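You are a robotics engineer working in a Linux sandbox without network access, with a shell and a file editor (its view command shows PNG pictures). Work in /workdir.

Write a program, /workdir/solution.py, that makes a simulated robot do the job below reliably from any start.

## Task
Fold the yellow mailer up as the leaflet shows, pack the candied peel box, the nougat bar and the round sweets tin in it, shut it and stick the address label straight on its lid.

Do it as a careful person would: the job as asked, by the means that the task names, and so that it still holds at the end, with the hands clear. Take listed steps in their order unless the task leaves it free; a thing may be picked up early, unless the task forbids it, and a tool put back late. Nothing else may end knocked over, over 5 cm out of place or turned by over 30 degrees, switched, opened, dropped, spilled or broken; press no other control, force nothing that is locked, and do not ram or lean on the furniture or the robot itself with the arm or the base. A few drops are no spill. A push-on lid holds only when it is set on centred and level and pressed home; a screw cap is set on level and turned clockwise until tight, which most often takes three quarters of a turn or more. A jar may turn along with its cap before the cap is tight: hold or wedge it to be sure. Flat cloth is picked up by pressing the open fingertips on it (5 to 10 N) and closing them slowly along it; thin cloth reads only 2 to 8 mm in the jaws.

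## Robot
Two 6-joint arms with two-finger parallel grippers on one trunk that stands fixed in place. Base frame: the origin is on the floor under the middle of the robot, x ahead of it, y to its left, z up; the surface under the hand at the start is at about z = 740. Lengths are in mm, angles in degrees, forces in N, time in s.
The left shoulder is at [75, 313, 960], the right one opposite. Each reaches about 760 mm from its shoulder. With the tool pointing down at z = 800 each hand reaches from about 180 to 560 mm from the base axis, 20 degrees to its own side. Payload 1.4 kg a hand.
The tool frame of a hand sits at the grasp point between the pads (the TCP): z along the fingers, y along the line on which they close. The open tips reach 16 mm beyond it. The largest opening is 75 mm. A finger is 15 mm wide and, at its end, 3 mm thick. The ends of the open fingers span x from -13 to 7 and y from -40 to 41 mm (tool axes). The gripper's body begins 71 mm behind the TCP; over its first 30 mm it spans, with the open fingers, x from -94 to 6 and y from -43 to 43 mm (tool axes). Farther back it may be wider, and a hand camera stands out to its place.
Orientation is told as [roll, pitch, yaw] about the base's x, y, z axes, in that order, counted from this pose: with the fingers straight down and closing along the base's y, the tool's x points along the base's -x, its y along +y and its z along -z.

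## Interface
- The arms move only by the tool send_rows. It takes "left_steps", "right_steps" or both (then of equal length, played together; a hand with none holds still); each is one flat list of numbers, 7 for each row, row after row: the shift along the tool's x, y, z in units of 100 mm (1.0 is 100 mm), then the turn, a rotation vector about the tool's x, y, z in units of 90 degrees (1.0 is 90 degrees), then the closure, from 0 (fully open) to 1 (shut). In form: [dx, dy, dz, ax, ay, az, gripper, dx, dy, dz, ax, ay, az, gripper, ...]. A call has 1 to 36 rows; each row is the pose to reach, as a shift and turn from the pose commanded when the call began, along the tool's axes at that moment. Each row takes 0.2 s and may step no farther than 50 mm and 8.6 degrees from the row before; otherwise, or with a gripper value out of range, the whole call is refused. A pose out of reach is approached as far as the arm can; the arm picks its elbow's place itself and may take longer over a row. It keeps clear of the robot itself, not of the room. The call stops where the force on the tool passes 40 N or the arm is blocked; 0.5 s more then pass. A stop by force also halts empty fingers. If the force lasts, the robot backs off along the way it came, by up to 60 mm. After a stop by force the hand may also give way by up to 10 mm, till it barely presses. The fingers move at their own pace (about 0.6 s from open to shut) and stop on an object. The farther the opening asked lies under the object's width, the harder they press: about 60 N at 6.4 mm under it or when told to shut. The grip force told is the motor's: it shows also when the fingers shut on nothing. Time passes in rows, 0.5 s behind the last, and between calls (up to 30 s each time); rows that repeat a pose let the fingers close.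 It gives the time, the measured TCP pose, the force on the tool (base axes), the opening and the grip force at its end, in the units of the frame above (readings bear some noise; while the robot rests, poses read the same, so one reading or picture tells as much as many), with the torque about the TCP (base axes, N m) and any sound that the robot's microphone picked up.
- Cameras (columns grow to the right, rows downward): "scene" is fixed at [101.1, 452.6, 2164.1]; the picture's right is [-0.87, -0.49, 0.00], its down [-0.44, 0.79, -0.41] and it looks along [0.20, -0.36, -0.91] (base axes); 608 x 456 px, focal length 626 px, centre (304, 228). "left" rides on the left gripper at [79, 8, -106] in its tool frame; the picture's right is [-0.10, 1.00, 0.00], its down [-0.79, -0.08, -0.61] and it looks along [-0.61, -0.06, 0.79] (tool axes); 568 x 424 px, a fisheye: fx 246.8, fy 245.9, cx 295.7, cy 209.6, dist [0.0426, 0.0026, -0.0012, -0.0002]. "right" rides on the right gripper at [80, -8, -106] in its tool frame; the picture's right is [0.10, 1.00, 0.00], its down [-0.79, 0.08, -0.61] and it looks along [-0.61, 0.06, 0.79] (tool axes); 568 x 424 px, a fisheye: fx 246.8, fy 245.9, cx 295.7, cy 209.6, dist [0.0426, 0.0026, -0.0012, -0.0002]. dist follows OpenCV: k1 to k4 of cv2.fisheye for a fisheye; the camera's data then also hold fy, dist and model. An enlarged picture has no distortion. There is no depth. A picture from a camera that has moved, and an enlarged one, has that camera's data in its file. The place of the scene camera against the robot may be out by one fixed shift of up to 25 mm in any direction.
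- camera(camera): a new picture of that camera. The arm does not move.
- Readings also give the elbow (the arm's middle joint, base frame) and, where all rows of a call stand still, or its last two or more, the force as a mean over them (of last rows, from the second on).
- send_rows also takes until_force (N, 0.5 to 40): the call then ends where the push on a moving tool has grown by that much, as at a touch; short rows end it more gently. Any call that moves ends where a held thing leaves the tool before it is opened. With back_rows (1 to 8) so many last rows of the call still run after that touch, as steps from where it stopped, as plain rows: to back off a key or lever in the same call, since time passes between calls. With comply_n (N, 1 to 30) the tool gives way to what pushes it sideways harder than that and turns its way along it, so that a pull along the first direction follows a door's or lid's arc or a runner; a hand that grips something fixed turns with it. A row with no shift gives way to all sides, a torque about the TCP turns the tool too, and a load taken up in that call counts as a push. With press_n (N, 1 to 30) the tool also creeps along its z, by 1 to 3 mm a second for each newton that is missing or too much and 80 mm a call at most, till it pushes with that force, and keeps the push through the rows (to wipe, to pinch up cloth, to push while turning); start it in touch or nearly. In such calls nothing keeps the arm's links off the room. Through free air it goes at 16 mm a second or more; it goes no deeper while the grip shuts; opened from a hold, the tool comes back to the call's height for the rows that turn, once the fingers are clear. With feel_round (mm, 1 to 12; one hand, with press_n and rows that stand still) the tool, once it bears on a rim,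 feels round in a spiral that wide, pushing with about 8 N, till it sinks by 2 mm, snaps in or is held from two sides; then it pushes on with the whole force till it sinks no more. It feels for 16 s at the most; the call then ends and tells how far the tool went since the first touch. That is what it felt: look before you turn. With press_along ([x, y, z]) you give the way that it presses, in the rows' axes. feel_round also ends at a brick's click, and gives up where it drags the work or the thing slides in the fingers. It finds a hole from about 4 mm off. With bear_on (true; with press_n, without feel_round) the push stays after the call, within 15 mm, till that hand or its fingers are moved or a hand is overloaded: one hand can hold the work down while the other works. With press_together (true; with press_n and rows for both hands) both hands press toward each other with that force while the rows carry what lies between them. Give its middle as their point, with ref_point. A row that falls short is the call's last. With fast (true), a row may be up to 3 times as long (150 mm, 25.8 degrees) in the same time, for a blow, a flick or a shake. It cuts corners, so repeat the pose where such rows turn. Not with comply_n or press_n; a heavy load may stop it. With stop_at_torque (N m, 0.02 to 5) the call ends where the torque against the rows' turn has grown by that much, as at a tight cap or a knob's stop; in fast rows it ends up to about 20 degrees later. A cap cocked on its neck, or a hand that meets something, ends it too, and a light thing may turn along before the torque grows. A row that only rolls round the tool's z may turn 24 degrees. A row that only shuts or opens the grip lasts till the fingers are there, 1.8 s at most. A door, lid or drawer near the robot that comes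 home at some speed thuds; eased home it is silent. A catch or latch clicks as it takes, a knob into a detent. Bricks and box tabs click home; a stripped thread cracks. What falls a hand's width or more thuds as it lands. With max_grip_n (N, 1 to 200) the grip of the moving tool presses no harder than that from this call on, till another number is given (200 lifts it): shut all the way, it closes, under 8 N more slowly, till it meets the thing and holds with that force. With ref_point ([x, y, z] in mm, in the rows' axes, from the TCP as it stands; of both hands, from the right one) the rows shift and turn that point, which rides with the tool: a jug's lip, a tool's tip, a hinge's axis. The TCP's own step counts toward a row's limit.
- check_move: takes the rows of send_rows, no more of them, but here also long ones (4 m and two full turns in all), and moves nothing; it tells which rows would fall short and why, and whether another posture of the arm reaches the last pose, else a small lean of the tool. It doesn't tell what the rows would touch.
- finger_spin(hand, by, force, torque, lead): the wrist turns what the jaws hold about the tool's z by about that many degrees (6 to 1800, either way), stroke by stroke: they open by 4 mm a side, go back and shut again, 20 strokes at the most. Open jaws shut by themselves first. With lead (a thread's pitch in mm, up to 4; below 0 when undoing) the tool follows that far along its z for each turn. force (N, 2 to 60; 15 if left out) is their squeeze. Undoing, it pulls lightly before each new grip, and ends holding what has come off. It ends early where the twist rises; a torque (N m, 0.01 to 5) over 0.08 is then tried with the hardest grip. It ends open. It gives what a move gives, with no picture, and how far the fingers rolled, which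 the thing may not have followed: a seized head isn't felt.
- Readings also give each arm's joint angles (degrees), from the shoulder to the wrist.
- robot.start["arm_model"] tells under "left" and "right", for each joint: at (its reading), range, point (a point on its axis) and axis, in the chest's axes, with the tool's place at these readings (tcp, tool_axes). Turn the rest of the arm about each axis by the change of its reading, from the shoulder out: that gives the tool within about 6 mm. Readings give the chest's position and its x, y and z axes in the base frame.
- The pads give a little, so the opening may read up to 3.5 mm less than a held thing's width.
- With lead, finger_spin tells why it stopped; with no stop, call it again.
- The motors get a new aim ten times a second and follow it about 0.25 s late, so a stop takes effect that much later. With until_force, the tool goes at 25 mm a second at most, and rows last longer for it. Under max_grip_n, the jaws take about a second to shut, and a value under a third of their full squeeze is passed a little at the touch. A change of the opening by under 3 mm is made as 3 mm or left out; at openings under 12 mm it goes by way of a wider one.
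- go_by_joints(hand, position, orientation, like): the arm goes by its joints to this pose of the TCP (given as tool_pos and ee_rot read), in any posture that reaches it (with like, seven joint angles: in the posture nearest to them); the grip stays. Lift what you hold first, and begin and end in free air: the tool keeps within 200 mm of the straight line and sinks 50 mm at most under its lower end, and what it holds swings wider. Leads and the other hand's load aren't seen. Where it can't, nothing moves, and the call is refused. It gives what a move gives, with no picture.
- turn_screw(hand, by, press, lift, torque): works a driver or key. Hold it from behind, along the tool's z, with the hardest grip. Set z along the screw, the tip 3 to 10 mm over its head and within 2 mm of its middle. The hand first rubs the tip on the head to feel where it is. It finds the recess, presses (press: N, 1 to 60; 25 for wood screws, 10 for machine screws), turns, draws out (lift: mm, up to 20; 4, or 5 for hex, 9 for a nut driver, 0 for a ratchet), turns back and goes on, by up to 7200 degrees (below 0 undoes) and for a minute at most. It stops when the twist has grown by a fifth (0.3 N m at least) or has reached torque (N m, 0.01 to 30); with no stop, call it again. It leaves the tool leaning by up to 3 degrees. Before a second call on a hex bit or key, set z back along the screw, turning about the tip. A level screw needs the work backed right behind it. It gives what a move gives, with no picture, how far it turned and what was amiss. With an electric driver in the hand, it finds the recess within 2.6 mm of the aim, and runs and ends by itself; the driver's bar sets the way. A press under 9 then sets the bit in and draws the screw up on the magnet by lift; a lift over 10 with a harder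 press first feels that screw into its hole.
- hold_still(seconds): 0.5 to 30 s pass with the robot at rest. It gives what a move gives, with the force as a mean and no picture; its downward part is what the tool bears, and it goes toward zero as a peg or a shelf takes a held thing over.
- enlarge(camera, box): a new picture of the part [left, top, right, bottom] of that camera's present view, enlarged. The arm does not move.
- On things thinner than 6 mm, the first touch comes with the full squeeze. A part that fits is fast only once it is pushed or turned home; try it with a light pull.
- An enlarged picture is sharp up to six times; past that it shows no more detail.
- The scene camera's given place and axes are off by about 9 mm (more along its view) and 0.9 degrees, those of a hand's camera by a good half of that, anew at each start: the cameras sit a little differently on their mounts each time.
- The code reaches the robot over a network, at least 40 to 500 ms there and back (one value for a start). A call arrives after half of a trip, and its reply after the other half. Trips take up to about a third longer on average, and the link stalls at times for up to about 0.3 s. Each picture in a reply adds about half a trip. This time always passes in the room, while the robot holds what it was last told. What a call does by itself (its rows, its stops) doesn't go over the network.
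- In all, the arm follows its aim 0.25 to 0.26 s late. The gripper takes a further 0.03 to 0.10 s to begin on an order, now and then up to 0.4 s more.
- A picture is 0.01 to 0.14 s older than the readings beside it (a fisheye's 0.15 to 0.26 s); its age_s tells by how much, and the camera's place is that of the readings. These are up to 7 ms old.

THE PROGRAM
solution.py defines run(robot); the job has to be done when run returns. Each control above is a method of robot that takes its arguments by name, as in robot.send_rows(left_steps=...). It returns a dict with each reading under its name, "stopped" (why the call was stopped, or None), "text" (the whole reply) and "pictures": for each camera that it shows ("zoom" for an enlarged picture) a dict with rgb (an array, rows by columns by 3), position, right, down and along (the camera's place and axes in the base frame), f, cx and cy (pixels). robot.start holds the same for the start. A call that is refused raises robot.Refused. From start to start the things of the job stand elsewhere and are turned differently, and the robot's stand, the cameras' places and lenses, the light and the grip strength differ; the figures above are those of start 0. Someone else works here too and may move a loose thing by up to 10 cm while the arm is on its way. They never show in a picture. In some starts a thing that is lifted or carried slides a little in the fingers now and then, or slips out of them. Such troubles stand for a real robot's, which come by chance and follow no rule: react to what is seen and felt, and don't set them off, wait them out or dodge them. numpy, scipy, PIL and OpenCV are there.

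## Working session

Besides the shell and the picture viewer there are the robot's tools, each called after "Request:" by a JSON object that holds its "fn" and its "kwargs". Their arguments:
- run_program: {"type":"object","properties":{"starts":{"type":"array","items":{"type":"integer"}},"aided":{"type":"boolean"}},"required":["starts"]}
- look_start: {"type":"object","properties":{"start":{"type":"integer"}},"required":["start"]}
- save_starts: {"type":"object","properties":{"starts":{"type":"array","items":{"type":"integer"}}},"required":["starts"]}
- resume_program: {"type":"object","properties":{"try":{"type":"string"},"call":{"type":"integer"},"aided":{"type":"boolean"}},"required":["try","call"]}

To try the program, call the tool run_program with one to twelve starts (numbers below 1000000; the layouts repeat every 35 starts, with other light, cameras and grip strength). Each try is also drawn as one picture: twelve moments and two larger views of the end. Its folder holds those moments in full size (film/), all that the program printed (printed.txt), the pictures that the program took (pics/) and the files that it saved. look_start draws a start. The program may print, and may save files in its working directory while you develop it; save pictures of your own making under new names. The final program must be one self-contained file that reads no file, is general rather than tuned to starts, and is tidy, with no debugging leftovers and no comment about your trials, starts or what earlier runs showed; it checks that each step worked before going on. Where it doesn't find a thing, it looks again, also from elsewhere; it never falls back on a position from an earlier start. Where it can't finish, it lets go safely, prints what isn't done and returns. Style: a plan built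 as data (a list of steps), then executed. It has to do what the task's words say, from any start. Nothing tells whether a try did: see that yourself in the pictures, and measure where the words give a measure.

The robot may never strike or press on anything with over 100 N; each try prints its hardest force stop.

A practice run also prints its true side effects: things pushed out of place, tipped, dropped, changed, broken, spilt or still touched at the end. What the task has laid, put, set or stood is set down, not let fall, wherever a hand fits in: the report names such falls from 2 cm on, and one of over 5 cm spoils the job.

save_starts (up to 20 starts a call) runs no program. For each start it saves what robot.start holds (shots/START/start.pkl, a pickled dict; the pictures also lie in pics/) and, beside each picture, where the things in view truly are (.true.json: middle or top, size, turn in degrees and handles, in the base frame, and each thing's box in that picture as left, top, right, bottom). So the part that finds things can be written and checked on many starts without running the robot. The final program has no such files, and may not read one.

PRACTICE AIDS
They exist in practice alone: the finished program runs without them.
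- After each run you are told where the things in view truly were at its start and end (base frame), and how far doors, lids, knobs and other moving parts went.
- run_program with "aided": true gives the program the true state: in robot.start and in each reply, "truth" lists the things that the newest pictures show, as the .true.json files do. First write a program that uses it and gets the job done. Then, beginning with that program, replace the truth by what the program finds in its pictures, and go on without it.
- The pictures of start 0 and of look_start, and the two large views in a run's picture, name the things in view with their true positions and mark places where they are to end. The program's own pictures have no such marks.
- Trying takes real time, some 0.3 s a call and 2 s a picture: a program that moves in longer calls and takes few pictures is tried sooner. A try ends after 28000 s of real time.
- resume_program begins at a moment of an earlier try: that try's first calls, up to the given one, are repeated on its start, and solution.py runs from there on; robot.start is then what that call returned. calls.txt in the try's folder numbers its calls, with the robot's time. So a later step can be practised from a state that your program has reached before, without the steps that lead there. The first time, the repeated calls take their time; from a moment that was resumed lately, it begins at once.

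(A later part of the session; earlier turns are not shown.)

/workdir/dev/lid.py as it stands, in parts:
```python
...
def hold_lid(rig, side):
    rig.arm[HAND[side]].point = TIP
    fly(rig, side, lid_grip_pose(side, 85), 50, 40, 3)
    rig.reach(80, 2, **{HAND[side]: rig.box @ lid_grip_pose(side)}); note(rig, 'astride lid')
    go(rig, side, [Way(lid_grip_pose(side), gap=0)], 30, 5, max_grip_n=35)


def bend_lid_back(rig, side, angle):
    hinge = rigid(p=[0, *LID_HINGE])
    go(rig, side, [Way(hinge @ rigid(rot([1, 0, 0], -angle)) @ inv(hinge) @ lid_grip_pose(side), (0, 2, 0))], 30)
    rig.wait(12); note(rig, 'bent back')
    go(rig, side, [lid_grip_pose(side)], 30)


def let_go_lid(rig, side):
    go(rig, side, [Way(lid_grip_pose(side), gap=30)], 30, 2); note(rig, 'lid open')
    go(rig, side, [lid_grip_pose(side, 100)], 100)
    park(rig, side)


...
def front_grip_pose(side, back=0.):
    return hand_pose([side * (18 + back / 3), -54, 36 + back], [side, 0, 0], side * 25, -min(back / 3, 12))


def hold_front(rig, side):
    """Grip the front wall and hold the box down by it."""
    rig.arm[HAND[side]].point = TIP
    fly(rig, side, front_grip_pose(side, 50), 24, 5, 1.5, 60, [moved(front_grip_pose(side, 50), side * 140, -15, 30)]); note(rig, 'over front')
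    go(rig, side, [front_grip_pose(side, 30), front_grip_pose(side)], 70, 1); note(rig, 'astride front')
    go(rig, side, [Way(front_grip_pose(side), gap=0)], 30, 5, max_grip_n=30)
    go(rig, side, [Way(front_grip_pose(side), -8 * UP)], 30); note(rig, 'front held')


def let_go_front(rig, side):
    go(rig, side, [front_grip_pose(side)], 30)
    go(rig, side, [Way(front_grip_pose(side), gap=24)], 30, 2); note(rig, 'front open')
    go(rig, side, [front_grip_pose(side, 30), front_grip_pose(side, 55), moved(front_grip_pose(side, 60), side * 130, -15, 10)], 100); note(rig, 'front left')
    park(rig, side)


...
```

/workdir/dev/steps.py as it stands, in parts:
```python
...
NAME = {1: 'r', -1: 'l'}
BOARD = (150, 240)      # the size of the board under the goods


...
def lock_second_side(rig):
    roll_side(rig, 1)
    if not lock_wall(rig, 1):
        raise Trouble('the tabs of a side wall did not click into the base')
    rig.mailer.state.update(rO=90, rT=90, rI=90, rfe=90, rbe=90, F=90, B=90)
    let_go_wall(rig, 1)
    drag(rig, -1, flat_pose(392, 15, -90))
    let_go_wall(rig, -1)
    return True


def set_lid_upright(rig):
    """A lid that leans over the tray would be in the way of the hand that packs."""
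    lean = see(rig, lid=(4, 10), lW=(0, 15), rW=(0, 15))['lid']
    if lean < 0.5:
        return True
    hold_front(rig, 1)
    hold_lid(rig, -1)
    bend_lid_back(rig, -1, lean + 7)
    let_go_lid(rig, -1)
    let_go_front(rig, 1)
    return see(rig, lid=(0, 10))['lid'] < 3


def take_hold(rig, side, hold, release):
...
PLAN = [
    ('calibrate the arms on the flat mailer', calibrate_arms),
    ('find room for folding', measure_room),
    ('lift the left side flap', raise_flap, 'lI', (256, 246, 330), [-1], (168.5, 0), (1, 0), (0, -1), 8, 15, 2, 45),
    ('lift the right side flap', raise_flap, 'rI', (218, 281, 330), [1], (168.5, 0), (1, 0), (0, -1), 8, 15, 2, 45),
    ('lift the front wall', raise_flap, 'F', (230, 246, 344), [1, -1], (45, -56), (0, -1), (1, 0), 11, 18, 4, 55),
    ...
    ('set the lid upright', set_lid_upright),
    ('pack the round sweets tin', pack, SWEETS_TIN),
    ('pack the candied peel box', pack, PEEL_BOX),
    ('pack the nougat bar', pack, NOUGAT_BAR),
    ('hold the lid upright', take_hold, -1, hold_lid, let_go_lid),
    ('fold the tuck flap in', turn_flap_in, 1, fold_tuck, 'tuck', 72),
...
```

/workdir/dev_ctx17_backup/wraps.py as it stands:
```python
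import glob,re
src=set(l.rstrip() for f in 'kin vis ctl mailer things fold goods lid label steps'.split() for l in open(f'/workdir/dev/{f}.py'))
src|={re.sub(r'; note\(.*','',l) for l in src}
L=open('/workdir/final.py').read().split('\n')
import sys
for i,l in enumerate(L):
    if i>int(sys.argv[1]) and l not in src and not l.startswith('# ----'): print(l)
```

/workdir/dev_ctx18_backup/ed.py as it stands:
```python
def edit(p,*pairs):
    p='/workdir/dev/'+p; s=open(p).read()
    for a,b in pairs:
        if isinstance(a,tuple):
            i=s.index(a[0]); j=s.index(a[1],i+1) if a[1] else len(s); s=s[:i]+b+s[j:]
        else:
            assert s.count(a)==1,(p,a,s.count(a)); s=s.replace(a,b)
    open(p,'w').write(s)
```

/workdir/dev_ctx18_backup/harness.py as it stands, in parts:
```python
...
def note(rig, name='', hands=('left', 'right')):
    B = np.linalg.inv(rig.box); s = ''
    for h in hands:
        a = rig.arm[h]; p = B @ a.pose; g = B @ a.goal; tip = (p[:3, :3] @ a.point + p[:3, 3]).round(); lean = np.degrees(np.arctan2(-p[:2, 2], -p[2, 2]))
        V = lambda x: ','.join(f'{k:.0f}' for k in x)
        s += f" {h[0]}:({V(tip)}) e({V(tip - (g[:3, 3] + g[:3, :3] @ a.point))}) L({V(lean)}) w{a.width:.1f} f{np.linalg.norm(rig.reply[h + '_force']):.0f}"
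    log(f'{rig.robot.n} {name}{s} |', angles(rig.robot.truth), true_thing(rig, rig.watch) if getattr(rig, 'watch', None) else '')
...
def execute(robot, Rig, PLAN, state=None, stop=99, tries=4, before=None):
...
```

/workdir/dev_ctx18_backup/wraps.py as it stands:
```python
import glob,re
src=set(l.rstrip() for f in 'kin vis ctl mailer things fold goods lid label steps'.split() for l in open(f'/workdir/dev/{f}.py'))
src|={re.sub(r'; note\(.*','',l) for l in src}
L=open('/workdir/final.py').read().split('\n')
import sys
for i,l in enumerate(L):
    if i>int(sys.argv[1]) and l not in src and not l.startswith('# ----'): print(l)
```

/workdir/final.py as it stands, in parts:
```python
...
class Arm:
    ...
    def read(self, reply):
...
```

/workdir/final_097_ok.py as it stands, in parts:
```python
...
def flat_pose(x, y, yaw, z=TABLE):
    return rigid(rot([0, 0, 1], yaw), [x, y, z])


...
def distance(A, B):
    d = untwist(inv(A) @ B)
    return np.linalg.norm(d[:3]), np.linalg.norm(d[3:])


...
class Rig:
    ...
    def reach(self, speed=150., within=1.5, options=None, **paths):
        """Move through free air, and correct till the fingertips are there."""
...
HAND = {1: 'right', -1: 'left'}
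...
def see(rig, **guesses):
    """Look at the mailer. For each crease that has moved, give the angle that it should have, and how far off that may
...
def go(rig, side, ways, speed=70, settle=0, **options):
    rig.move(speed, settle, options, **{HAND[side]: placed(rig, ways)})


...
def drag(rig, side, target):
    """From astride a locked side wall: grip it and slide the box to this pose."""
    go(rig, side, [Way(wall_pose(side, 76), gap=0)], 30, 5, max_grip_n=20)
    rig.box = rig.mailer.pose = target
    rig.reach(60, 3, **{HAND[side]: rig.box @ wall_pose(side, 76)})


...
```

```bash
cd /workdir && cat > /tmp/e.py <<'EOF'
import sys; sys.path.insert(0,'/workdir/dev')
from ed import edit
edit('steps.py',
("BOARD = (150, 240)      # the size of the board under the goods\n",
 "BOARD = (150, 240)                  # the size of the board under the goods\n"
 "STAND = flat_pose(392, 15, -90)     # where the tray is packed and shut: there the arms reach both wings of its lid\n"),
("drag(rig, -1, flat_pose(392, 15, -90))","drag(rig, -1, STAND)"),
("""    hold_front(rig, 1)
    hold_lid(rig, -1)
    bend_lid_back(rig, -1, lean + 7)
    let_go_lid(rig, -1)
    let_go_front(rig, 1)
    return see(rig, lid=(0, 10))['lid'] < 3
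""","""    if not take_hold(rig, 1, hold_front, let_go_front):
        return False
    if take_hold(rig, -1, hold_lid, let_go_lid):
        bend_lid_back(rig, -1, lean + 7)
        let_go_lid(rig, -1)
    let_go_front(rig, 1)
    return see(rig, lid=(0, 10))['lid'] < 3


def set_square(rig):
    \"\"\"Draw the tray back by its front wall if it has been moved or turned.\"\"\"
    for slack in (0, 0, 1, 2):
        see(rig)
        shift, turn = distance(rig.box, STAND)
        if shift < 15 + 4 * slack and turn < 4 + slack:
            return True
        if take_hold(rig, 1, hold_front, let_go_front):
            draw_by_front(rig, 1, STAND)
            let_go_front(rig, 1)
    return False
"""),
("    ('pack the round sweets tin',","    ('set the tray square', set_square),\n    ('pack the round sweets tin',"),
("    ('hold the lid upright',","    ('set the packed tray square', set_square),\n    ('hold the lid upright',"))
edit('lid.py',("front_grip_pose(side, 50), 24, 5,","front_grip_pose(side, 50), 30, 5,"),
("def let_go_front(rig, side):","""def draw_by_front(rig, side, target):
    go(rig, side, [front_grip_pose(side)], 30)
    rig.box = rig.mailer.pose = target
    rig.reach(40, 2, **{HAND[side]: target @ front_grip_pose(side)}); note(rig, 'drawn')


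def let_go_front(rig, side):"""))
EOF
python3 /tmp/e.py; cat > solution.py <<'EOF'
import sys; sys.path.insert(0,'/workdir/dev')
from steps import *
from harness import execute, note
def disturb(rig,*to):
    hold_front(rig,1); draw_by_front(rig,1,flat_pose(*to)); let_go_front(rig,1)
    rig.mailer.pose=STAND
    return True
def run(robot):
    P=PLAN[:18]+[('d',disturb,440,-30,-78)]+PLAN[18:22]+[('d',disturb,385,10,-101)]+PLAN[22:]
    execute(robot,Rig,P,state=('100_start261',307))
EOF
```

```text
(no output)
```

Request:
{"fn": "resume_program", "kwargs": {"try": "100_start261", "call": 307, "aided": true}}

```text
start 261: the program ran to its end; ended at 1366 s after 320 calls; force stops 0; side effects: none; picture: runs/102_start261/film.png
truly, at the start (base frame, mm): yellow mailer middle [357.0, 28.0, 741.0], turned -124.0 degrees; candied peel box middle [391.0, 392.0, 757.0], turned -80.0 degrees; yellow mailer inside top [361.0, 26.0, 743.0], turned -124.0 degrees; nougat bar middle [469.0, 412.0, 757.0], turned -73.0 degrees; round sweets tin middle [313.0, 373.0, 757.0], turned -76.0 degrees; address label middle [276.0, -376.0, 815.0], turned -100.0 degrees; yellow mailer right outer wall middle [288.0, -76.0, 741.0], turned to -0.0 degrees (shut 90.0, open 0.0); yellow mailer right wall top middle [265.0, -109.0, 741.0], turned to 0.0 degrees (shut 90.0, open 0.0); yellow mailer right front ear middle [223.0, -13.0, 741.0], turned to -0.0 degrees (shut 90.0, open 0.0); yellow mailer right inner wall middle [243.0, -142.0, 741.0], turned to 0.0 degrees (shut 90.0, open 0.0); order board middle [391.0, 392.0, 744.0], turned -76.0 degrees; yellow mailer right back ear middle [370.0, -112.0, 741.0], turned to 0.0 degrees (shut 90.0, open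 0.0); yellow mailer left front ear middle [344.0, 168.0, 741.0], turned to -0.0 degrees (shut 90.0, open 0.0); yellow mailer front wall middle [282.0, 78.0, 741.0], turned to 0.0 degrees (shut 90.0, open 0.0); yellow mailer left inner wall middle [471.0, 197.0, 741.0], turned to 0.0 degrees (shut 90.0, open 0.0); yellow mailer back wall middle [433.0, -23.0, 741.0], turned to -0.0 degrees (shut 90.0, open 0.0)
truly, at the end (base frame, mm): yellow mailer middle [400.0, 13.0, 741.0], turned -90.0 degrees; nougat bar middle [384.0, 17.0, 768.0], turned -92.0 degrees; address label middle [408.0, -2.0, 814.0], turned -89.0 degrees; label feeder middle [319.0, -384.0, 777.0], turned -100.0 degrees; order board middle [391.0, 392.0, 744.0], turned -76.0 degrees; yellow mailer left wall top middle [400.0, 99.0, 815.0], turned to 89.7 degrees (shut 90.0, open 0.0); yellow mailer left front ear middle [370.0, 98.0, 777.0], turned to 89.5 degrees (shut 90.0, open 0.0); yellow mailer left outer wall middle [400.0, 102.0, 778.0], turned to 89.6 degrees (shut 90.0, open 0.0)
truly, parts that move: yellow mailer right outer wall turns from 90 (shut) to 0 (open) degrees: -0 at the start, -0 to 90.4 on the way, 89.6 at the end; yellow mailer right wall top turns from 90 (shut) to 0 (open) degrees: 0 at the start, 0 to 90.7 on the way, 89.8 at the end; yellow mailer right front ear turns from 90 (shut) to 0 (open) degrees: -0 at the start, -0 to 89.8 on the way, 89.8 at the end; yellow mailer right inner wall turns from 90 (shut) to 0 (open) degrees: 0 at the start, 0 to 90 on the way, 89.7 at the end; yellow mailer right back ear turns from 90 (shut) to 0 (open) degrees: 0 at the start, 0 to 0 on the way, 0 at the end; yellow mailer left front ear turns from 90 (shut) to 0 (open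) degrees: -0 at the start, -0 to 89.5 on the way, 89.5 at the end; yellow mailer front wall turns from 90 (shut) to 0 (open) degrees: 0 at the start, 0 to 90.5 on the way, 89.3 at the end; yellow mailer left inner wall turns from 90 (shut) to 0 (open) degrees: 0 at the start, 0 to 89.7 on the way, 89.7 at the end
all done
```

```bash
cd /workdir && ls && python3 dev/build.py && cp final.py solution.py && python3 dev/wraps.py 0 | head -40; wc final.py final_097_ok.py; diff final.py final_097_ok.py
```

```text
bends.py
cams.py
dev
dev_ctx10_backup
dev_ctx11_backup
dev_ctx12_backup
dev_ctx13_backup
dev_ctx14_backup
dev_ctx15_backup
dev_ctx16_backup
dev_ctx17_backup
dev_ctx18_backup
dev_ctx9_backup
ears.py
final.py
final_097_ok.py
lg.sh
lk.sh
ll.sh
lr.sh
pics
pk.py
pk2.py
rolls.py
runs
shots
solution.py
start0
t16.py
t17.py
lines 2278 long 0 twice set()
unused []
unknown set()
The job is the list PLAN at the end of this file. Each step tells whether it worked, and is tried again if not.
Places on the mailer are told in its own frame, from the middle of its base: u to the right, v away from the robot
and z up. `side` is 1 for the right hand or half, and -1 for the left. Lengths are in mm, angles in degrees and
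forces in N. The mailer's panels are F and B (front and back wall), lid and tuck, and after l or r for their side:
fe and be (front and back ear), O, T and I (a side wall's outer part, top and inner part) and W (the lid's wing).
"""
import cv2
import numpy as np
HALF = [(0, -115.5), (7.5, -118.5), (11, -126.3), (84.9, -126.3),
        (84.9, -124.5), (109.5, -122.5), (134.4, -108.5), (134.4, -60.5),
        (130.5, -56.5), (86, -56.5), (86, -54.5), (93, -54.8),
        (161.3, -54.8), (161.3, -51), (237.9, -48), (237.9, 48), (161.3, 51),
        (161.3, 54.8), (93, 54.8), (86, 54.5), (86, 56.5), (130.5, 56.5),
        (134.4, 60.5), (134.4, 108.5), (109.5, 122.8), (84.9, 124.5), (84.9, 126.8),
        (76.6, 126.8), (76.6, 129), (88, 130.5), (99, 135), (110, 142),
        (125, 156), (140, 173), (140, 201.5), (76.6, 223.5), (76.6, 229.6),
BULK = np.array([(87, 0, -117, 26), (-44, 0, -166, 55), (-44, 0, -110, 32),
                 *[(x, y, -64, 10) for x in (-90, 0) for y in (-55, 55)]])
             for x, z, thick in ((2, -12, 8), (-31, -12, 8), (-1, -32, 15), (-52, -34, 15),
                                 (-5, -52, 25), (-45, -56, 25), (-85, -58, 25))]
        self.swing = {h: min((0, 25, 50, 75), key=lambda a: hiding(h, swung(h, a), self.scene.pose[:3, 3]) + a / 4000)
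                      for h in HANDS}
            costs = [max(d / speed, a / min(speed / 3, 32),
                         np.linalg.norm(p.force - q.force) / 20, abs(p.gap - q.gap) / 100) / 0.2
            steps += [{h: (between(last[h], told[h][k], (i + 1) / n), rows[h][k].gap, k) for h in rows}
                      for i in range(n)]
                h + '_steps': [float(x) for step in part
                               for x in (*untwist(inv(self.arm[h].told) @ step[h][0]) / [100, 100, 100, 90, 90, 90],
                                         np.clip(1 - step[h][1] / OPEN, 0, 1))] for h in rows}))
            holding = {h: Way(a.goal, a.force) for h, a in self.arm.items()
                       if h in short and h not in rows and a.force.any()}
            paths = {h: T for h, T in paths.items() if misses[h] > within
                     or distance(self.arm[h].pose, T)[1] > max(within, 1.5)}
        return [arm_frames(hand, a + (b - a) * t)[2]
                for a, b in zip(joints, joints[1:]) for t in np.linspace(0, 1, 9)[1:]]
        """A new picture, with the camera where it truly is. A parked arm that is in the scene camera's way swings aside
        for it."""
        low, high = (np.clip(px.min(0) - margin, 0, [width - 40, height - 40]),
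                     np.clip(px.max(0) + margin, 40, [width, height]))
    """Tool pose with the fingertips' middle at `tip`, the fingers `along`, and their straight edge (the camera's side)
  2278  14676 106325 final.py
  2255  14559 105418 final_097_ok.py
  4533  29235 211743 total
1727c1727
<     fly(rig, side, front_grip_pose(side, 50), 30, 5, 1.5, 60, [moved(front_grip_pose(side, 50), side * 140, -15, 30)])
---
>     fly(rig, side, front_grip_pose(side, 50), 24, 5, 1.5, 60, [moved(front_grip_pose(side, 50), side * 140, -15, 30)])
1733,1738d1732
< def draw_by_front(rig, side, target):
<     go(rig, side, [front_grip_pose(side)], 30)
<     rig.box = rig.mailer.pose = target
<     rig.reach(40, 2, **{HAND[side]: target @ front_grip_pose(side)})
< 
< 
2001,2002c1995
< BOARD = (150, 240)                  # the size of the board under the goods
< STAND = flat_pose(392, 15, -90)     # where the tray is packed and shut: there the arms reach both wings of its lid
---
> BOARD = (150, 240)      # the size of the board under the goods
2121c2114
<     drag(rig, -1, STAND)
---
>     drag(rig, -1, flat_pose(392, 15, -90))
2131,2135c2124,2127
<     if not take_hold(rig, 1, hold_front, let_go_front):
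<         return False
<     if take_hold(rig, -1, hold_lid, let_go_lid):
<         bend_lid_back(rig, -1, lean + 7)
<         let_go_lid(rig, -1)
---
>     hold_front(rig, 1)
>     hold_lid(rig, -1)
>     bend_lid_back(rig, -1, lean + 7)
>     let_go_lid(rig, -1)
2140,2152d2131
< def set_square(rig):
<     """Draw the tray back by its front wall if it has been moved or turned."""
<     for slack in (0, 0, 1, 2):
<         see(rig)
<         shift, turn = distance(rig.box, STAND)
<         if shift < 15 + 4 * slack and turn < 4 + slack:
<             return True
<         if take_hold(rig, 1, hold_front, let_go_front):
<             draw_by_front(rig, 1, STAND)
<             let_go_front(rig, 1)
<     return False
< 
< 
2219d2197
<     ('set the tray square', set_square),
2223d2200
<     ('set the packed tray square', set_square),Exception ignored on flushing sys.stdout:
BrokenPipeError: [Errno 32] Broken pipe
```

```bash
cd /workdir && cmp final.py solution.py && python3 -c "import ast;ast.parse(open('solution.py').read());print('ok')" && sed -n 1995,2278p solution.py
```

```text
ok
    return True


# ---- The plan ----

NAME = {1: 'r', -1: 'l'}
BOARD = (150, 240)                  # the size of the board under the goods
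STAND = flat_pose(392, 15, -90)     # where the tray is packed and shut: there the arms reach both wings of its lid


def calibrate_arms(rig):
    if not survey(rig):
        return False
    park(rig, 1, -1)
    rig.mailer = Mailer(rig.box)
    rig.split = colour_split(rig.zoom(apply(rig.box, BLANK), 14), rig.mailer)
    return True


def measure_room(rig):
    """The room for folding lies between the board under the row of goods and the label's feeder, and from the table's
    edge as far as the flat mailer reaches now."""
    row = np.array([find(rig, thing, -1)[:2, 3] for thing in (TIN, PEEL, NOUGAT)])
    label = find(rig, LABEL, 1)
    park(rig, 1, -1)
    rig.left = row[:, 1].mean() - np.abs(np.linalg.svd(row - row.mean(0))[2][0]) @ BOARD / 2
    rig.right = apply(label, [(u, v, 0) for u in FEEDER[:, 0] for v in FEEDER[:, 1]])[:, 1].max()
    rig.near, rig.far = table_edge(rig.look('scene'), rig.mailer), apply(rig.box, BLANK)[:, 0].max()
    return rig.left - rig.right > 400


def place_blank(rig, left, right, nearest):
    """Have the flat mailer lie square, with this much room to the left and right of its middle."""
    x, low, high = max(min(rig.far - 301, 344), nearest, rig.near + 80), rig.right + right, rig.left - left
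    y = within(within(-10, rig.right + 305, rig.left - 280), low + 10, high - 10)
    for slack in (0, 2, 6, 10, 14):
        state = see(rig)
        if (-7 - slack / 2 < state['x'] - x < 16 + slack and low - slack < state['y'] < high + slack
                and abs(state['y'] - y) < 40 and abs(state['yaw'] + 90) < 5 + slack / 4):
            return
        slide_blank(rig, flat_pose(x, y, -90))
    raise Trouble('the flat mailer does not slide to its place')


def raise_flap(rig, name, room, *how):
    place_blank(rig, *room)
    held = peel(rig, *how)
    if name == 'B':
        see(rig, B=(12, 8), base=(8, 9))
        return held
    return see(rig, **{name: (15, 16)})[name] > 6 and held


def raise_back_wall(rig):
    side, azimuth = choose_back_wall_hand(rig)
    hold_flap(rig, -side)
    rig.mailer.state['base'] = 0
    see(rig, B=(10, 11))
    fold_back_wall(rig, side, azimuth)
    leave(rig, -side)
    park(rig, 1, -1)
    return see(rig, B=(75, 30), lid=(0, 10))['B'] > 70


def make_room(rig):
    push_away(rig, 400)
    park(rig, 1, -1)
    return see(rig, B=(None, 6), lid=(None, 4))['x'] > 385


def raise_front_wall(rig):
    side = 1 if rig.box[1, 3] > 30 else -1
    hold_flap(rig, -side)
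    fold_front_wall(rig, side, max(rig.mailer.state['F'] - 2, 8))
    leave(rig, -side)
    park(rig, 1, -1)
    if see(rig, F=(60, 30), B=(None, 10))['F'] < 66:
        return False
    rig.mailer.state['F'] = 82
    return True


def pin_base(rig):
    hold_base(rig, 1)
    if np.linalg.norm(rig.arm['right'].lag) < 25:
        return True
    let_go_base(rig, 1)
    see(rig)
    return False


def turn_ear_in(rig, side, end, wall, lean):
    """`lean` is the angle that the ear's wall is left at, and how far off that may be."""
    ear = NAME[side] + wall.lower() + 'e'
    swept = fold_ear(rig, side, end)
    park(rig, side)
    state = see(rig, **{wall: lean, ear: (70, 30)})
    corners = around(apply(rig.box, [side * 90, 0, 0]), 95, TABLE + 60)
    return swept and ear_is_in(rig.zoom(corners), rig.split, state, ear)


def straighten_walls(rig):
    set_upright(rig, -1)
    park(rig, -1)
    return see(rig, F=(84, 2), B=(80, 10))['B'] > 71


def lock_first_side(rig):
    roll_side(rig, -1)
    if not lock_wall(rig, -1):
        raise Trouble('the tabs of a side wall did not click into the base')
    rig.mailer.state.update(lO=90, lT=90, lI=90, lfe=90, lbe=90, F=87, B=87)
    let_go_base(rig, 1)
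    see(rig, B=(87, 3))
    drag(rig, -1, flat_pose(400, max(rig.right + 330, 10), -90))
    press_wall(rig, -1, 22, rows=3, lean=4)
    see(rig, B=(87, 3))
    return True


def lock_second_side(rig):
    roll_side(rig, 1)
    if not lock_wall(rig, 1):
        raise Trouble('the tabs of a side wall did not click into the base')
    rig.mailer.state.update(rO=90, rT=90, rI=90, rfe=90, rbe=90, F=90, B=90)
    let_go_wall(rig, 1)
    drag(rig, -1, STAND)
    let_go_wall(rig, -1)
    return True


def set_lid_upright(rig):
    """A lid that leans over the tray would be in the way of the hand that packs."""
    lean = see(rig, lid=(4, 10), lW=(0, 15), rW=(0, 15))['lid']
    if lean < 0.5:
        return True
    if not take_hold(rig, 1, hold_front, let_go_front):
        return False
    if take_hold(rig, -1, hold_lid, let_go_lid):
        bend_lid_back(rig, -1, lean + 7)
        let_go_lid(rig, -1)
    let_go_front(rig, 1)
    return see(rig, lid=(0, 10))['lid'] < 3


def set_square(rig):
    """Draw the tray back by its front wall if it has been moved or turned."""
    for slack in (0, 0, 1, 2):
        see(rig)
        shift, turn = distance(rig.box, STAND)
        if shift < 15 + 4 * slack and turn < 4 + slack:
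            return True
        if take_hold(rig, 1, hold_front, let_go_front):
            draw_by_front(rig, 1, STAND)
            let_go_front(rig, 1)
    return False


def take_hold(rig, side, hold, release):
    hold(rig, side)
    if has_card(rig, side):
        return True
    release(rig, side)
    see(rig, lid=(0, 8))
    return False


def turn_flap_in(rig, side, fold, flap, angle):
    swept = fold(rig, side)
    park(rig, side)
    if not swept or sticks_out(rig, flap, angle):
        return False
    rig.mailer.state[flap] = angle
    return True


def give_up_hold(rig, side, release):
    release(rig, side)
    if see(rig, lid=(0, 10), tuck=(72, 8), lW=(None, 15), rW=(None, 15))['x'] < rig.near + 40:
        raise Trouble("the mailer has come too near to the table's edge")
    return True


def close_lid(rig):
    state = rig.mailer.state
    hold_wall_top(rig, 1)
    if state['lid'] < 25:
        tip_lid(rig, -1)
    held = np.linalg.norm(rig.arm['right'].lag) < 25
    if held:
        shut_lid(rig, -1)
        state.update(tuck=90, lW=90, rW=90)
    go(rig, 1, [wall_top_pose(1, 77), moved(wall_top_pose(1, 110), 40)])
    park(rig, 1, -1)
    return (see_lid(rig, 72, 15) if held else see(rig, lid=(32, 4))['lid']) > 60


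def latch_lid(rig):
    if rig.mailer.state['lid'] < 87:
        press_lid_home(rig, -1)
        park(rig, -1)
        see_lid(rig, 85, 5)
    return rig.mailer.state['lid'] > 83


PLAN = [
    ('calibrate the arms on the flat mailer', calibrate_arms),
    ('find room for folding', measure_room),
    ('lift the left side flap', raise_flap, 'lI', (256, 246, 330), [-1], (168.5, 0), (1, 0), (0, -1), 8, 15, 2, 45),
    ('lift the right side flap', raise_flap, 'rI', (218, 281, 330), [1], (168.5, 0), (1, 0), (0, -1), 8, 15, 2, 45),
    ('lift the front wall', raise_flap, 'F', (230, 246, 344), [1, -1], (45, -56), (0, -1), (1, 0), 11, 18, 4, 55),
    ('lift the back wall', raise_flap, 'B', (260, 250, 322), [1, -1], (108, 52), (0, 1), (1, 0), 15, 23, 2, 55),
    ('fold the back wall up', raise_back_wall),
    ('make room at the front wall', make_room),
    ('fold the front wall up', raise_front_wall),
    ('hold the base down', pin_base),
    ('fold the left front ear in', turn_ear_in, -1, -1, 'F', (70, 2)),
    ('fold the left back ear in', turn_ear_in, -1, 1, 'B', (65, 18)),
    ('set the walls upright', straighten_walls),
    ('roll and lock the left side wall', lock_first_side),
    ('fold the right front ear in', turn_ear_in, 1, -1, 'F', (87, 1)),
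    ('fold the right back ear in', turn_ear_in, 1, 1, 'B', (87, 3)),
    ('roll and lock the right side wall', lock_second_side),
    ('set the lid upright', set_lid_upright),
    ('set the tray square', set_square),
    ('pack the round sweets tin', pack, SWEETS_TIN),
    ('pack the candied peel box', pack, PEEL_BOX),
    ('pack the nougat bar', pack, NOUGAT_BAR),
    ('set the packed tray square', set_square),
    ('hold the lid upright', take_hold, -1, hold_lid, let_go_lid),
    ('fold the tuck flap in', turn_flap_in, 1, fold_tuck, 'tuck', 72),
    ("fold the lid's right wing in", turn_flap_in, 1, fold_wing, 'rW', 88),
    ('hold the front wall', take_hold, 1, hold_front, let_go_front),
    ('let go of the lid', give_up_hold, -1, let_go_lid),
    ("fold the lid's left wing in", turn_flap_in, -1, fold_wing, 'lW', 88),
    ('let go of the front wall', give_up_hold, 1, let_go_front),
    ('tuck the lid in', close_lid),
    ('press the lid home', latch_lid),
    ('lay the address label on the lid', stick_label),
    ('press the label down', press_label),
]


def let_go(rig):
    """Ease off, set down what a hand carries, open the jaws and draw the hands clear."""
    for side, hand in HAND.items():
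        arm = rig.arm[hand]
        with suppress(Trouble, rig.robot.Refused):
            rig.move(40, 1, **{hand: arm.pose})
            if arm.gap == 0 and arm.width > 25:
                rig.move(25, 0, {'until_force': 12}, **{hand: raised(arm.goal, TABLE + 7 - arm.tip[2])})
            rig.move(40, 3, **{hand: Way(arm.goal, gap=min(arm.width + 50, OPEN) if arm.width > 2 else 14)})
            rig.move(70, **{hand: raised(arm.goal, max(TABLE + 120 - arm.tip[2], 10))})
        with suppress(Trouble, rig.robot.Refused):
            park(rig, side)


def carry_out(rig, step, args, tries=4):
    """Try a step till it tells that it worked. After trouble, only a step that begins with both hands free can be begun
    anew."""
    free = all(arm.parked for arm in rig.arm.values())
    for left in reversed(range(tries)):
        try:
            if step(rig, *args):
                return
        except (Trouble, rig.robot.Refused):
            if not (free and left):
                raise
            let_go(rig)
            if rig.mailer:
                see(rig)
    raise Trouble(f'it did not work in {tries} tries')


def run(robot):
    rig = Rig(robot)
    for done, (what, step, *args) in enumerate(PLAN):
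        try:
            carry_out(rig, step, args)
        except (Trouble, robot.Refused) as why:
            let_go(rig)
            print(f'Could not {what}: {why}.', 'Not done:', '; '.join(what for what, *_ in PLAN[done:]))
            return
    print('The mailer is folded, packed, shut and labelled.')
```

Request:
{"fn": "run_program", "kwargs": {"starts": [265,266,267,268,269,270,271,272,273,274,275,296]}}

```text
start 265: the program ran to its end; ended at 1197 s after 610 calls; force stops 0; side effects: none; picture: runs/103_start265/film.png
truly, at the start (base frame, mm): yellow mailer middle [312.0, -59.0, 741.0], turned -64.0 degrees; candied peel box middle [374.0, 352.0, 757.0], turned -165.0 degrees; yellow mailer inside top [315.0, -57.0, 743.0], turned -64.0 degrees; nougat bar middle [400.0, 276.0, 757.0], turned -158.0 degrees; round sweets tin middle [347.0, 427.0, 757.0], turned -161.0 degrees; address label middle [364.0, -375.0, 815.0], turned -100.0 degrees; yellow mailer front wall middle [231.0, -99.0, 741.0], turned to 0.0 degrees (shut 90.0, open 0.0); yellow mailer back wall middle [393.0, -18.0, 741.0], turned to -0.0 degrees (shut 90.0, open 0.0); yellow mailer right outer wall middle [367.0, -171.0, 741.0], turned to -0.0 degrees (shut 90.0, open 0.0); yellow mailer right front ear middle [281.0, -196.0, 741.0], turned to -0.0 degrees (shut 90.0, open 0.0); yellow mailer right back ear middle [440.0, -117.0, 741.0], turned to 0.0 degrees (shut 90.0, open 0.0); yellow mailer right wall top middle [385.0, -206.0, 741.0], turned to 0.0 degrees (shut 90.0, open 0.0); yellow mailer left outer wall middle [256.0, 53.0, 741.0], turned to -0.0 degrees (shut 90.0, open 0.0); yellow mailer left front ear middle [183.0, -1.0, 741.0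], turned to -0.0 degrees (shut 90.0, open 0.0); yellow mailer left back ear middle [343.0, 79.0, 741.0], turned to 0.0 degrees (shut 90.0, open 0.0); yellow mailer right inner wall middle [403.0, -241.0, 741.0], turned to 0.0 degrees (shut 90.0, open 0.0)
truly, at the end (base frame, mm): yellow mailer middle [392.0, 11.0, 741.0], turned -94.0 degrees; address label middle [392.0, -9.0, 814.0], turned -94.0 degrees; label feeder middle [407.0, -383.0, 777.0], turned -100.0 degrees; order board middle [374.0, 352.0, 744.0], turned -161.0 degrees; yellow mailer left wall top middle [398.0, 96.0, 815.0], turned to 86.1 degrees (shut 90.0, open 0.0); yellow mailer left front ear middle [368.0, 98.0, 777.0], turned to 89.5 degrees (shut 90.0, open 0.0); yellow mailer left outer wall middle [398.0, 100.0, 778.0], turned to 89.6 degrees (shut 90.0, open 0.0)
truly, parts that move: yellow mailer front wall turns from 90 (shut) to 0 (open) degrees: 0 at the start, 0 to 138.9 on the way, 89.3 at the end; yellow mailer back wall turns from 90 (shut) to 0 (open) degrees: -0 at the start, -0 to 136.9 on the way, 91 at the end; yellow mailer right outer wall turns from 90 (shut) to 0 (open) degrees: -0 at the start, -0.1 to 90.4 on the way, 89.6 at the end; yellow mailer right front ear turns from 90 (shut) to 0 (open) degrees: -0 at the start, -5.8 to 163.5 on the way, 89.6 at the end; yellow mailer right back ear turns from 90 (shut) to 0 (open) degrees: 0 at the start, -3.1 to 157 on the way, 89.5 at the end; yellow mailer right wall top turns from 90 (shut) to 0 (open) degrees: 0 at the start, -0.4 to 89.9 on the way, 89.6 at the end; yellow mailer left outer wall turns from 90 (shut) to 0 (open) degrees: -0 at the start, -0 to 91 on the way, 89.6 at the end; yellow mailer left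 front ear turns from 90 (shut) to 0 (open) degrees: -0 at the start, -5.8 to 159.7 on the way, 89.5 at the end
The mailer is folded, packed, shut and labelled.

start 266: the program ran to its end; ended at 1525 s after 662 calls; force stops 0; side effects: none; picture: runs/103_start266/film.png
truly, at the start (base frame, mm): yellow mailer middle [463.0, 64.0, 741.0], turned -70.0 degrees; candied peel box middle [491.0, 450.0, 757.0], turned 56.0 degrees; yellow mailer inside top [467.0, 65.0, 743.0], turned -70.0 degrees; nougat bar middle [422.0, 490.0, 757.0], turned 63.0 degrees; round sweets tin middle [560.0, 409.0, 757.0], turned 60.0 degrees; address label middle [539.0, -321.0, 815.0], turned -89.0 degrees; yellow mailer front wall middle [379.0, 33.0, 741.0], turned to 0.0 degrees (shut 90.0, open 0.0); yellow mailer right front ear middle [418.0, -69.0, 741.0], turned to -0.0 degrees (shut 90.0, open 0.0); yellow mailer left front ear middle [342.0, 135.0, 741.0], turned to -0.0 degrees (shut 90.0, open 0.0); yellow mailer right outer wall middle [507.0, -53.0, 741.0], turned to -0.0 degrees (shut 90.0, open 0.0); yellow mailer left outer wall middle [420.0, 181.0, 741.0], turned to -0.0 degrees (shut 90.0, open 0.0); yellow mailer right wall top middle [521.0, -90.0, 741.0], turned to 0.0 degrees (shut 90.0, open 0.0); yellow mailer left wall top middle [406.0, 219.0, 741.0], turned to 0.0 degrees (shut 90.0, open 0.0); yellow mailer right inner wall middle [535.0, -127.0, 741.0], turned to 0.0 degrees (shut 90.0, open 0.0); yellow mailer left inner wall middle [392.0, 255.0, 741.0], turned to 0.0 degrees (shut 90.0, open 0.0); yellow mailer back wall middle [548.0, 96.0, 741.0], turned to -0.0 degrees (shut 90.0, open 0.0)
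truly, at the end (base frame, mm): yellow mailer middle [392.0, 21.0, 741.0], turned -90.0 degrees; nougat bar middle [385.0, 21.0, 768.0], turned -90.0 degrees; address label middle [399.0, 1.0, 814.0], turned -89.0 degrees; order board middle [491.0, 450.0, 744.0], turned 60.0 degrees; label feeder middle [582.0, -321.0, 777.0], turned -89.0 degrees; yellow mailer left wall top middle [393.0, 106.0, 815.0], turned to 89.3 degrees (shut 90.0, open 0.0); yellow mailer left front ear middle [362.0, 106.0, 777.0], turned to 89.5 degrees (shut 90.0, open 0.0); yellow mailer left outer wall middle [393.0, 110.0, 778.0], turned to 89.6 degrees (shut 90.0, open 0.0)
truly, parts that move: yellow mailer front wall turns from 90 (shut) to 0 (open) degrees: 0 at the start, -0.1 to 138.9 on the way, 89.3 at the end; yellow mailer right front ear turns from 90 (shut) to 0 (open) degrees: -0 at the start, -5.7 to 163.7 on the way, 89.7 at the end; yellow mailer left front ear turns from 90 (shut) to 0 (open) degrees: -0 at the start, -5.7 to 158.7 on the way, 89.5 at the end; yellow mailer right outer wall turns from 90 (shut) to 0 (open) degrees: -0 at the start, -0 to 90.4 on the way, 89.6 at the end; yellow mailer left outer wall turns from 90 (shut) to 0 (open) degrees: -0 at the start, -0 to 90.4 on the way, 89.6 at the end; yellow mailer right wall top turns from 90 (shut) to 0 (open) degrees: 0 at the start, -0.4 to 89.7 on the way, 89.3 at the end; yellow mailer left wall top turns from 90 (shut) to 0 (open) degrees: 0 at the start, -0.4 to 91.8 on the way, 89.3 at the end; yellow mailer right inner wall turns from 90 (shut) to 0 (open) degrees: 0 at the start, 0 to 131.2 on the way, 90.1 at the end
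The mailer is folded, packed, shut and labelled.

start 267: the program ran to its end; ended at 1262 s after 562 calls; force stops 0; side effects: none; picture: runs/103_start267/film.png
truly, at the start (base frame, mm): yellow mailer middle [470.0, -90.0, 741.0], turned -101.0 degrees; candied peel box middle [519.0, 311.0, 757.0], turned 70.0 degrees; yellow mailer inside top [473.0, -91.0, 743.0], turned -101.0 degrees; nougat bar middle [442.0, 334.0, 757.0], turned 77.0 degrees; round sweets tin middle [595.0, 289.0, 757.0], turned 74.0 degrees; address label middle [528.0, -420.0, 815.0], turned -92.0 degrees; yellow mailer right front ear middle [361.0, -180.0, 741.0], turned to -0.0 degrees (shut 90.0, open 0.0); yellow mailer front wall middle [381.0, -73.0, 741.0], turned to 0.0 degrees (shut 90.0, open 0.0); yellow mailer right outer wall middle [446.0, -213.0, 741.0], turned to -0.0 degrees (shut 90.0, open 0.0); yellow mailer right wall top middle [438.0, -252.0, 741.0], turned to 0.0 degrees (shut 90.0, open 0.0); yellow mailer left front ear middle [403.0, 34.0, 741.0], turned to -0.0 degrees (shut 90.0, open 0.0); yellow mailer right inner wall middle [430.0, -290.0, 741.0], turned to 0.0 degrees (shut 90.0, open 0.0); yellow mailer right back ear middle [536.0, -214.0, 741.0], turned to 0.0 degrees (shut 90.0, open 0.0); yellow mailer left outer wall middle [493.0, 33.0, 741.0], turned to -0.0 degrees (shut 90.0, open 0.0); yellow mailer back wall middle [559.0, -108.0, 741.0], turned to -0.0 degrees (shut 90.0, open 0.0); yellow mailer left wall top middle [501.0, 72.0, 741.0], turned to 0.0 degrees (shut 90.0, open 0.0)
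truly, at the end (base frame, mm): nougat bar middle [391.0, 21.0, 768.0], turned -93.0 degrees; address label middle [400.0, -5.0, 814.0], turned -93.0 degrees; order board middle [519.0, 311.0, 744.0], turned 74.0 degrees; label feeder middle [571.0, -421.0, 777.0], turned -92.0 degrees; yellow mailer left wall top middle [402.0, 102.0, 815.0], turned to 89.8 degrees (shut 90.0, open 0.0); yellow mailer left outer wall middle [402.0, 105.0, 778.0], turned to 89.6 degrees (shut 90.0, open 0.0); yellow mailer left inner wall middle [402.0, 98.0, 779.0], turned to 89.6 degrees (shut 90.0, open 0.0)
truly, parts that move: yellow mailer right front ear turns from 90 (shut) to 0 (open) degrees: -0 at the start, -5.9 to 161.6 on the way, 89.6 at the end; yellow mailer front wall turns from 90 (shut) to 0 (open) degrees: 0 at the start, 0 to 139 on the way, 89.3 at the end; yellow mailer right outer wall turns from 90 (shut) to 0 (open) degrees: -0 at the start, -0 to 90.4 on the way, 89.6 at the end; yellow mailer right wall top turns from 90 (shut) to 0 (open) degrees: 0 at the start, -0.5 to 89.7 on the way, 89.4 at the end; yellow mailer left front ear turns from 90 (shut) to 0 (open) degrees: -0 at the start, -5.9 to 158.3 on the way, 89.5 at the end; yellow mailer right inner wall turns from 90 (shut) to 0 (open) degrees: 0 at the start, 0 to 132.2 on the way, 90 at the end; yellow mailer right back ear turns from 90 (shut) to 0 (open) degrees: 0 at the start, -8.5 to 160.1 on the way, 89.5 at the end; yellow mailer left outer wall turns from 90 (shut) to 0 (open) degrees: -0 at the start, -0 to 91 on the way, 89.6 at the end
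The mailer is folded, packed, shut and labelled.

start 268: the program ran to its end; ended at 1252 s after 576 calls; force stops 1, the hardest at 40 N; side effects: none; picture: runs/103_start268/film.png
truly, at the start (base frame, mm): yellow mailer middle [362.0, 164.0, 741.0], turned -73.0 degrees; candied peel box middle [422.0, 529.0, 757.0], turned 56.0 degrees; yellow mailer inside top [366.0, 165.0, 743.0], turned -73.0 degrees; nougat bar middle [353.0, 569.0, 757.0], turned 63.0 degrees; round sweets tin middle [491.0, 489.0, 757.0], turned 60.0 degrees; address label middle [382.0, -271.0, 815.0], turned -76.0 degrees; label feeder middle [424.0, -261.0, 777.0], turned -76.0 degrees; yellow mailer left inner wall middle [301.0, 359.0, 741.0], turned to 0.0 degrees (shut 90.0, open 0.0); order board middle [422.0, 529.0, 744.0], turned 60.0 degrees; yellow mailer left wall top middle [313.0, 321.0, 741.0], turned to 0.0 degrees (shut 90.0, open 0.0); yellow mailer right inner wall middle [424.0, -31.0, 741.0], turned to 0.0 degrees (shut 90.0, open 0.0); yellow mailer left outer wall middle [325.0, 283.0, 741.0], turned to -0.0 degrees (shut 90.0, open 0.0); yellow mailer left front ear middle [245.0, 241.0, 741.0], turned to -0.0 degrees (shut 90.0, open 0.0); yellow mailer right wall top middle [412.0, 7.0, 741.0], turned to 0.0 degrees (shut 90.0, open 0.0); blue t-shirt middle [691.0, -251.0, 776.0], its own corners (two of the hem, then the upper outer ends) [[612.0, -255.0, 745.0], [684.0, -247.0, 745.0], [740.0, -349.0, 745.0], [636.0, -174.0, 745.0]], the middle of its top edge [775.0, -274.0, 749.0], 20% lying open; t-shirt basket middle [688.0, -260.0, 775.0], turned -90.0 degrees
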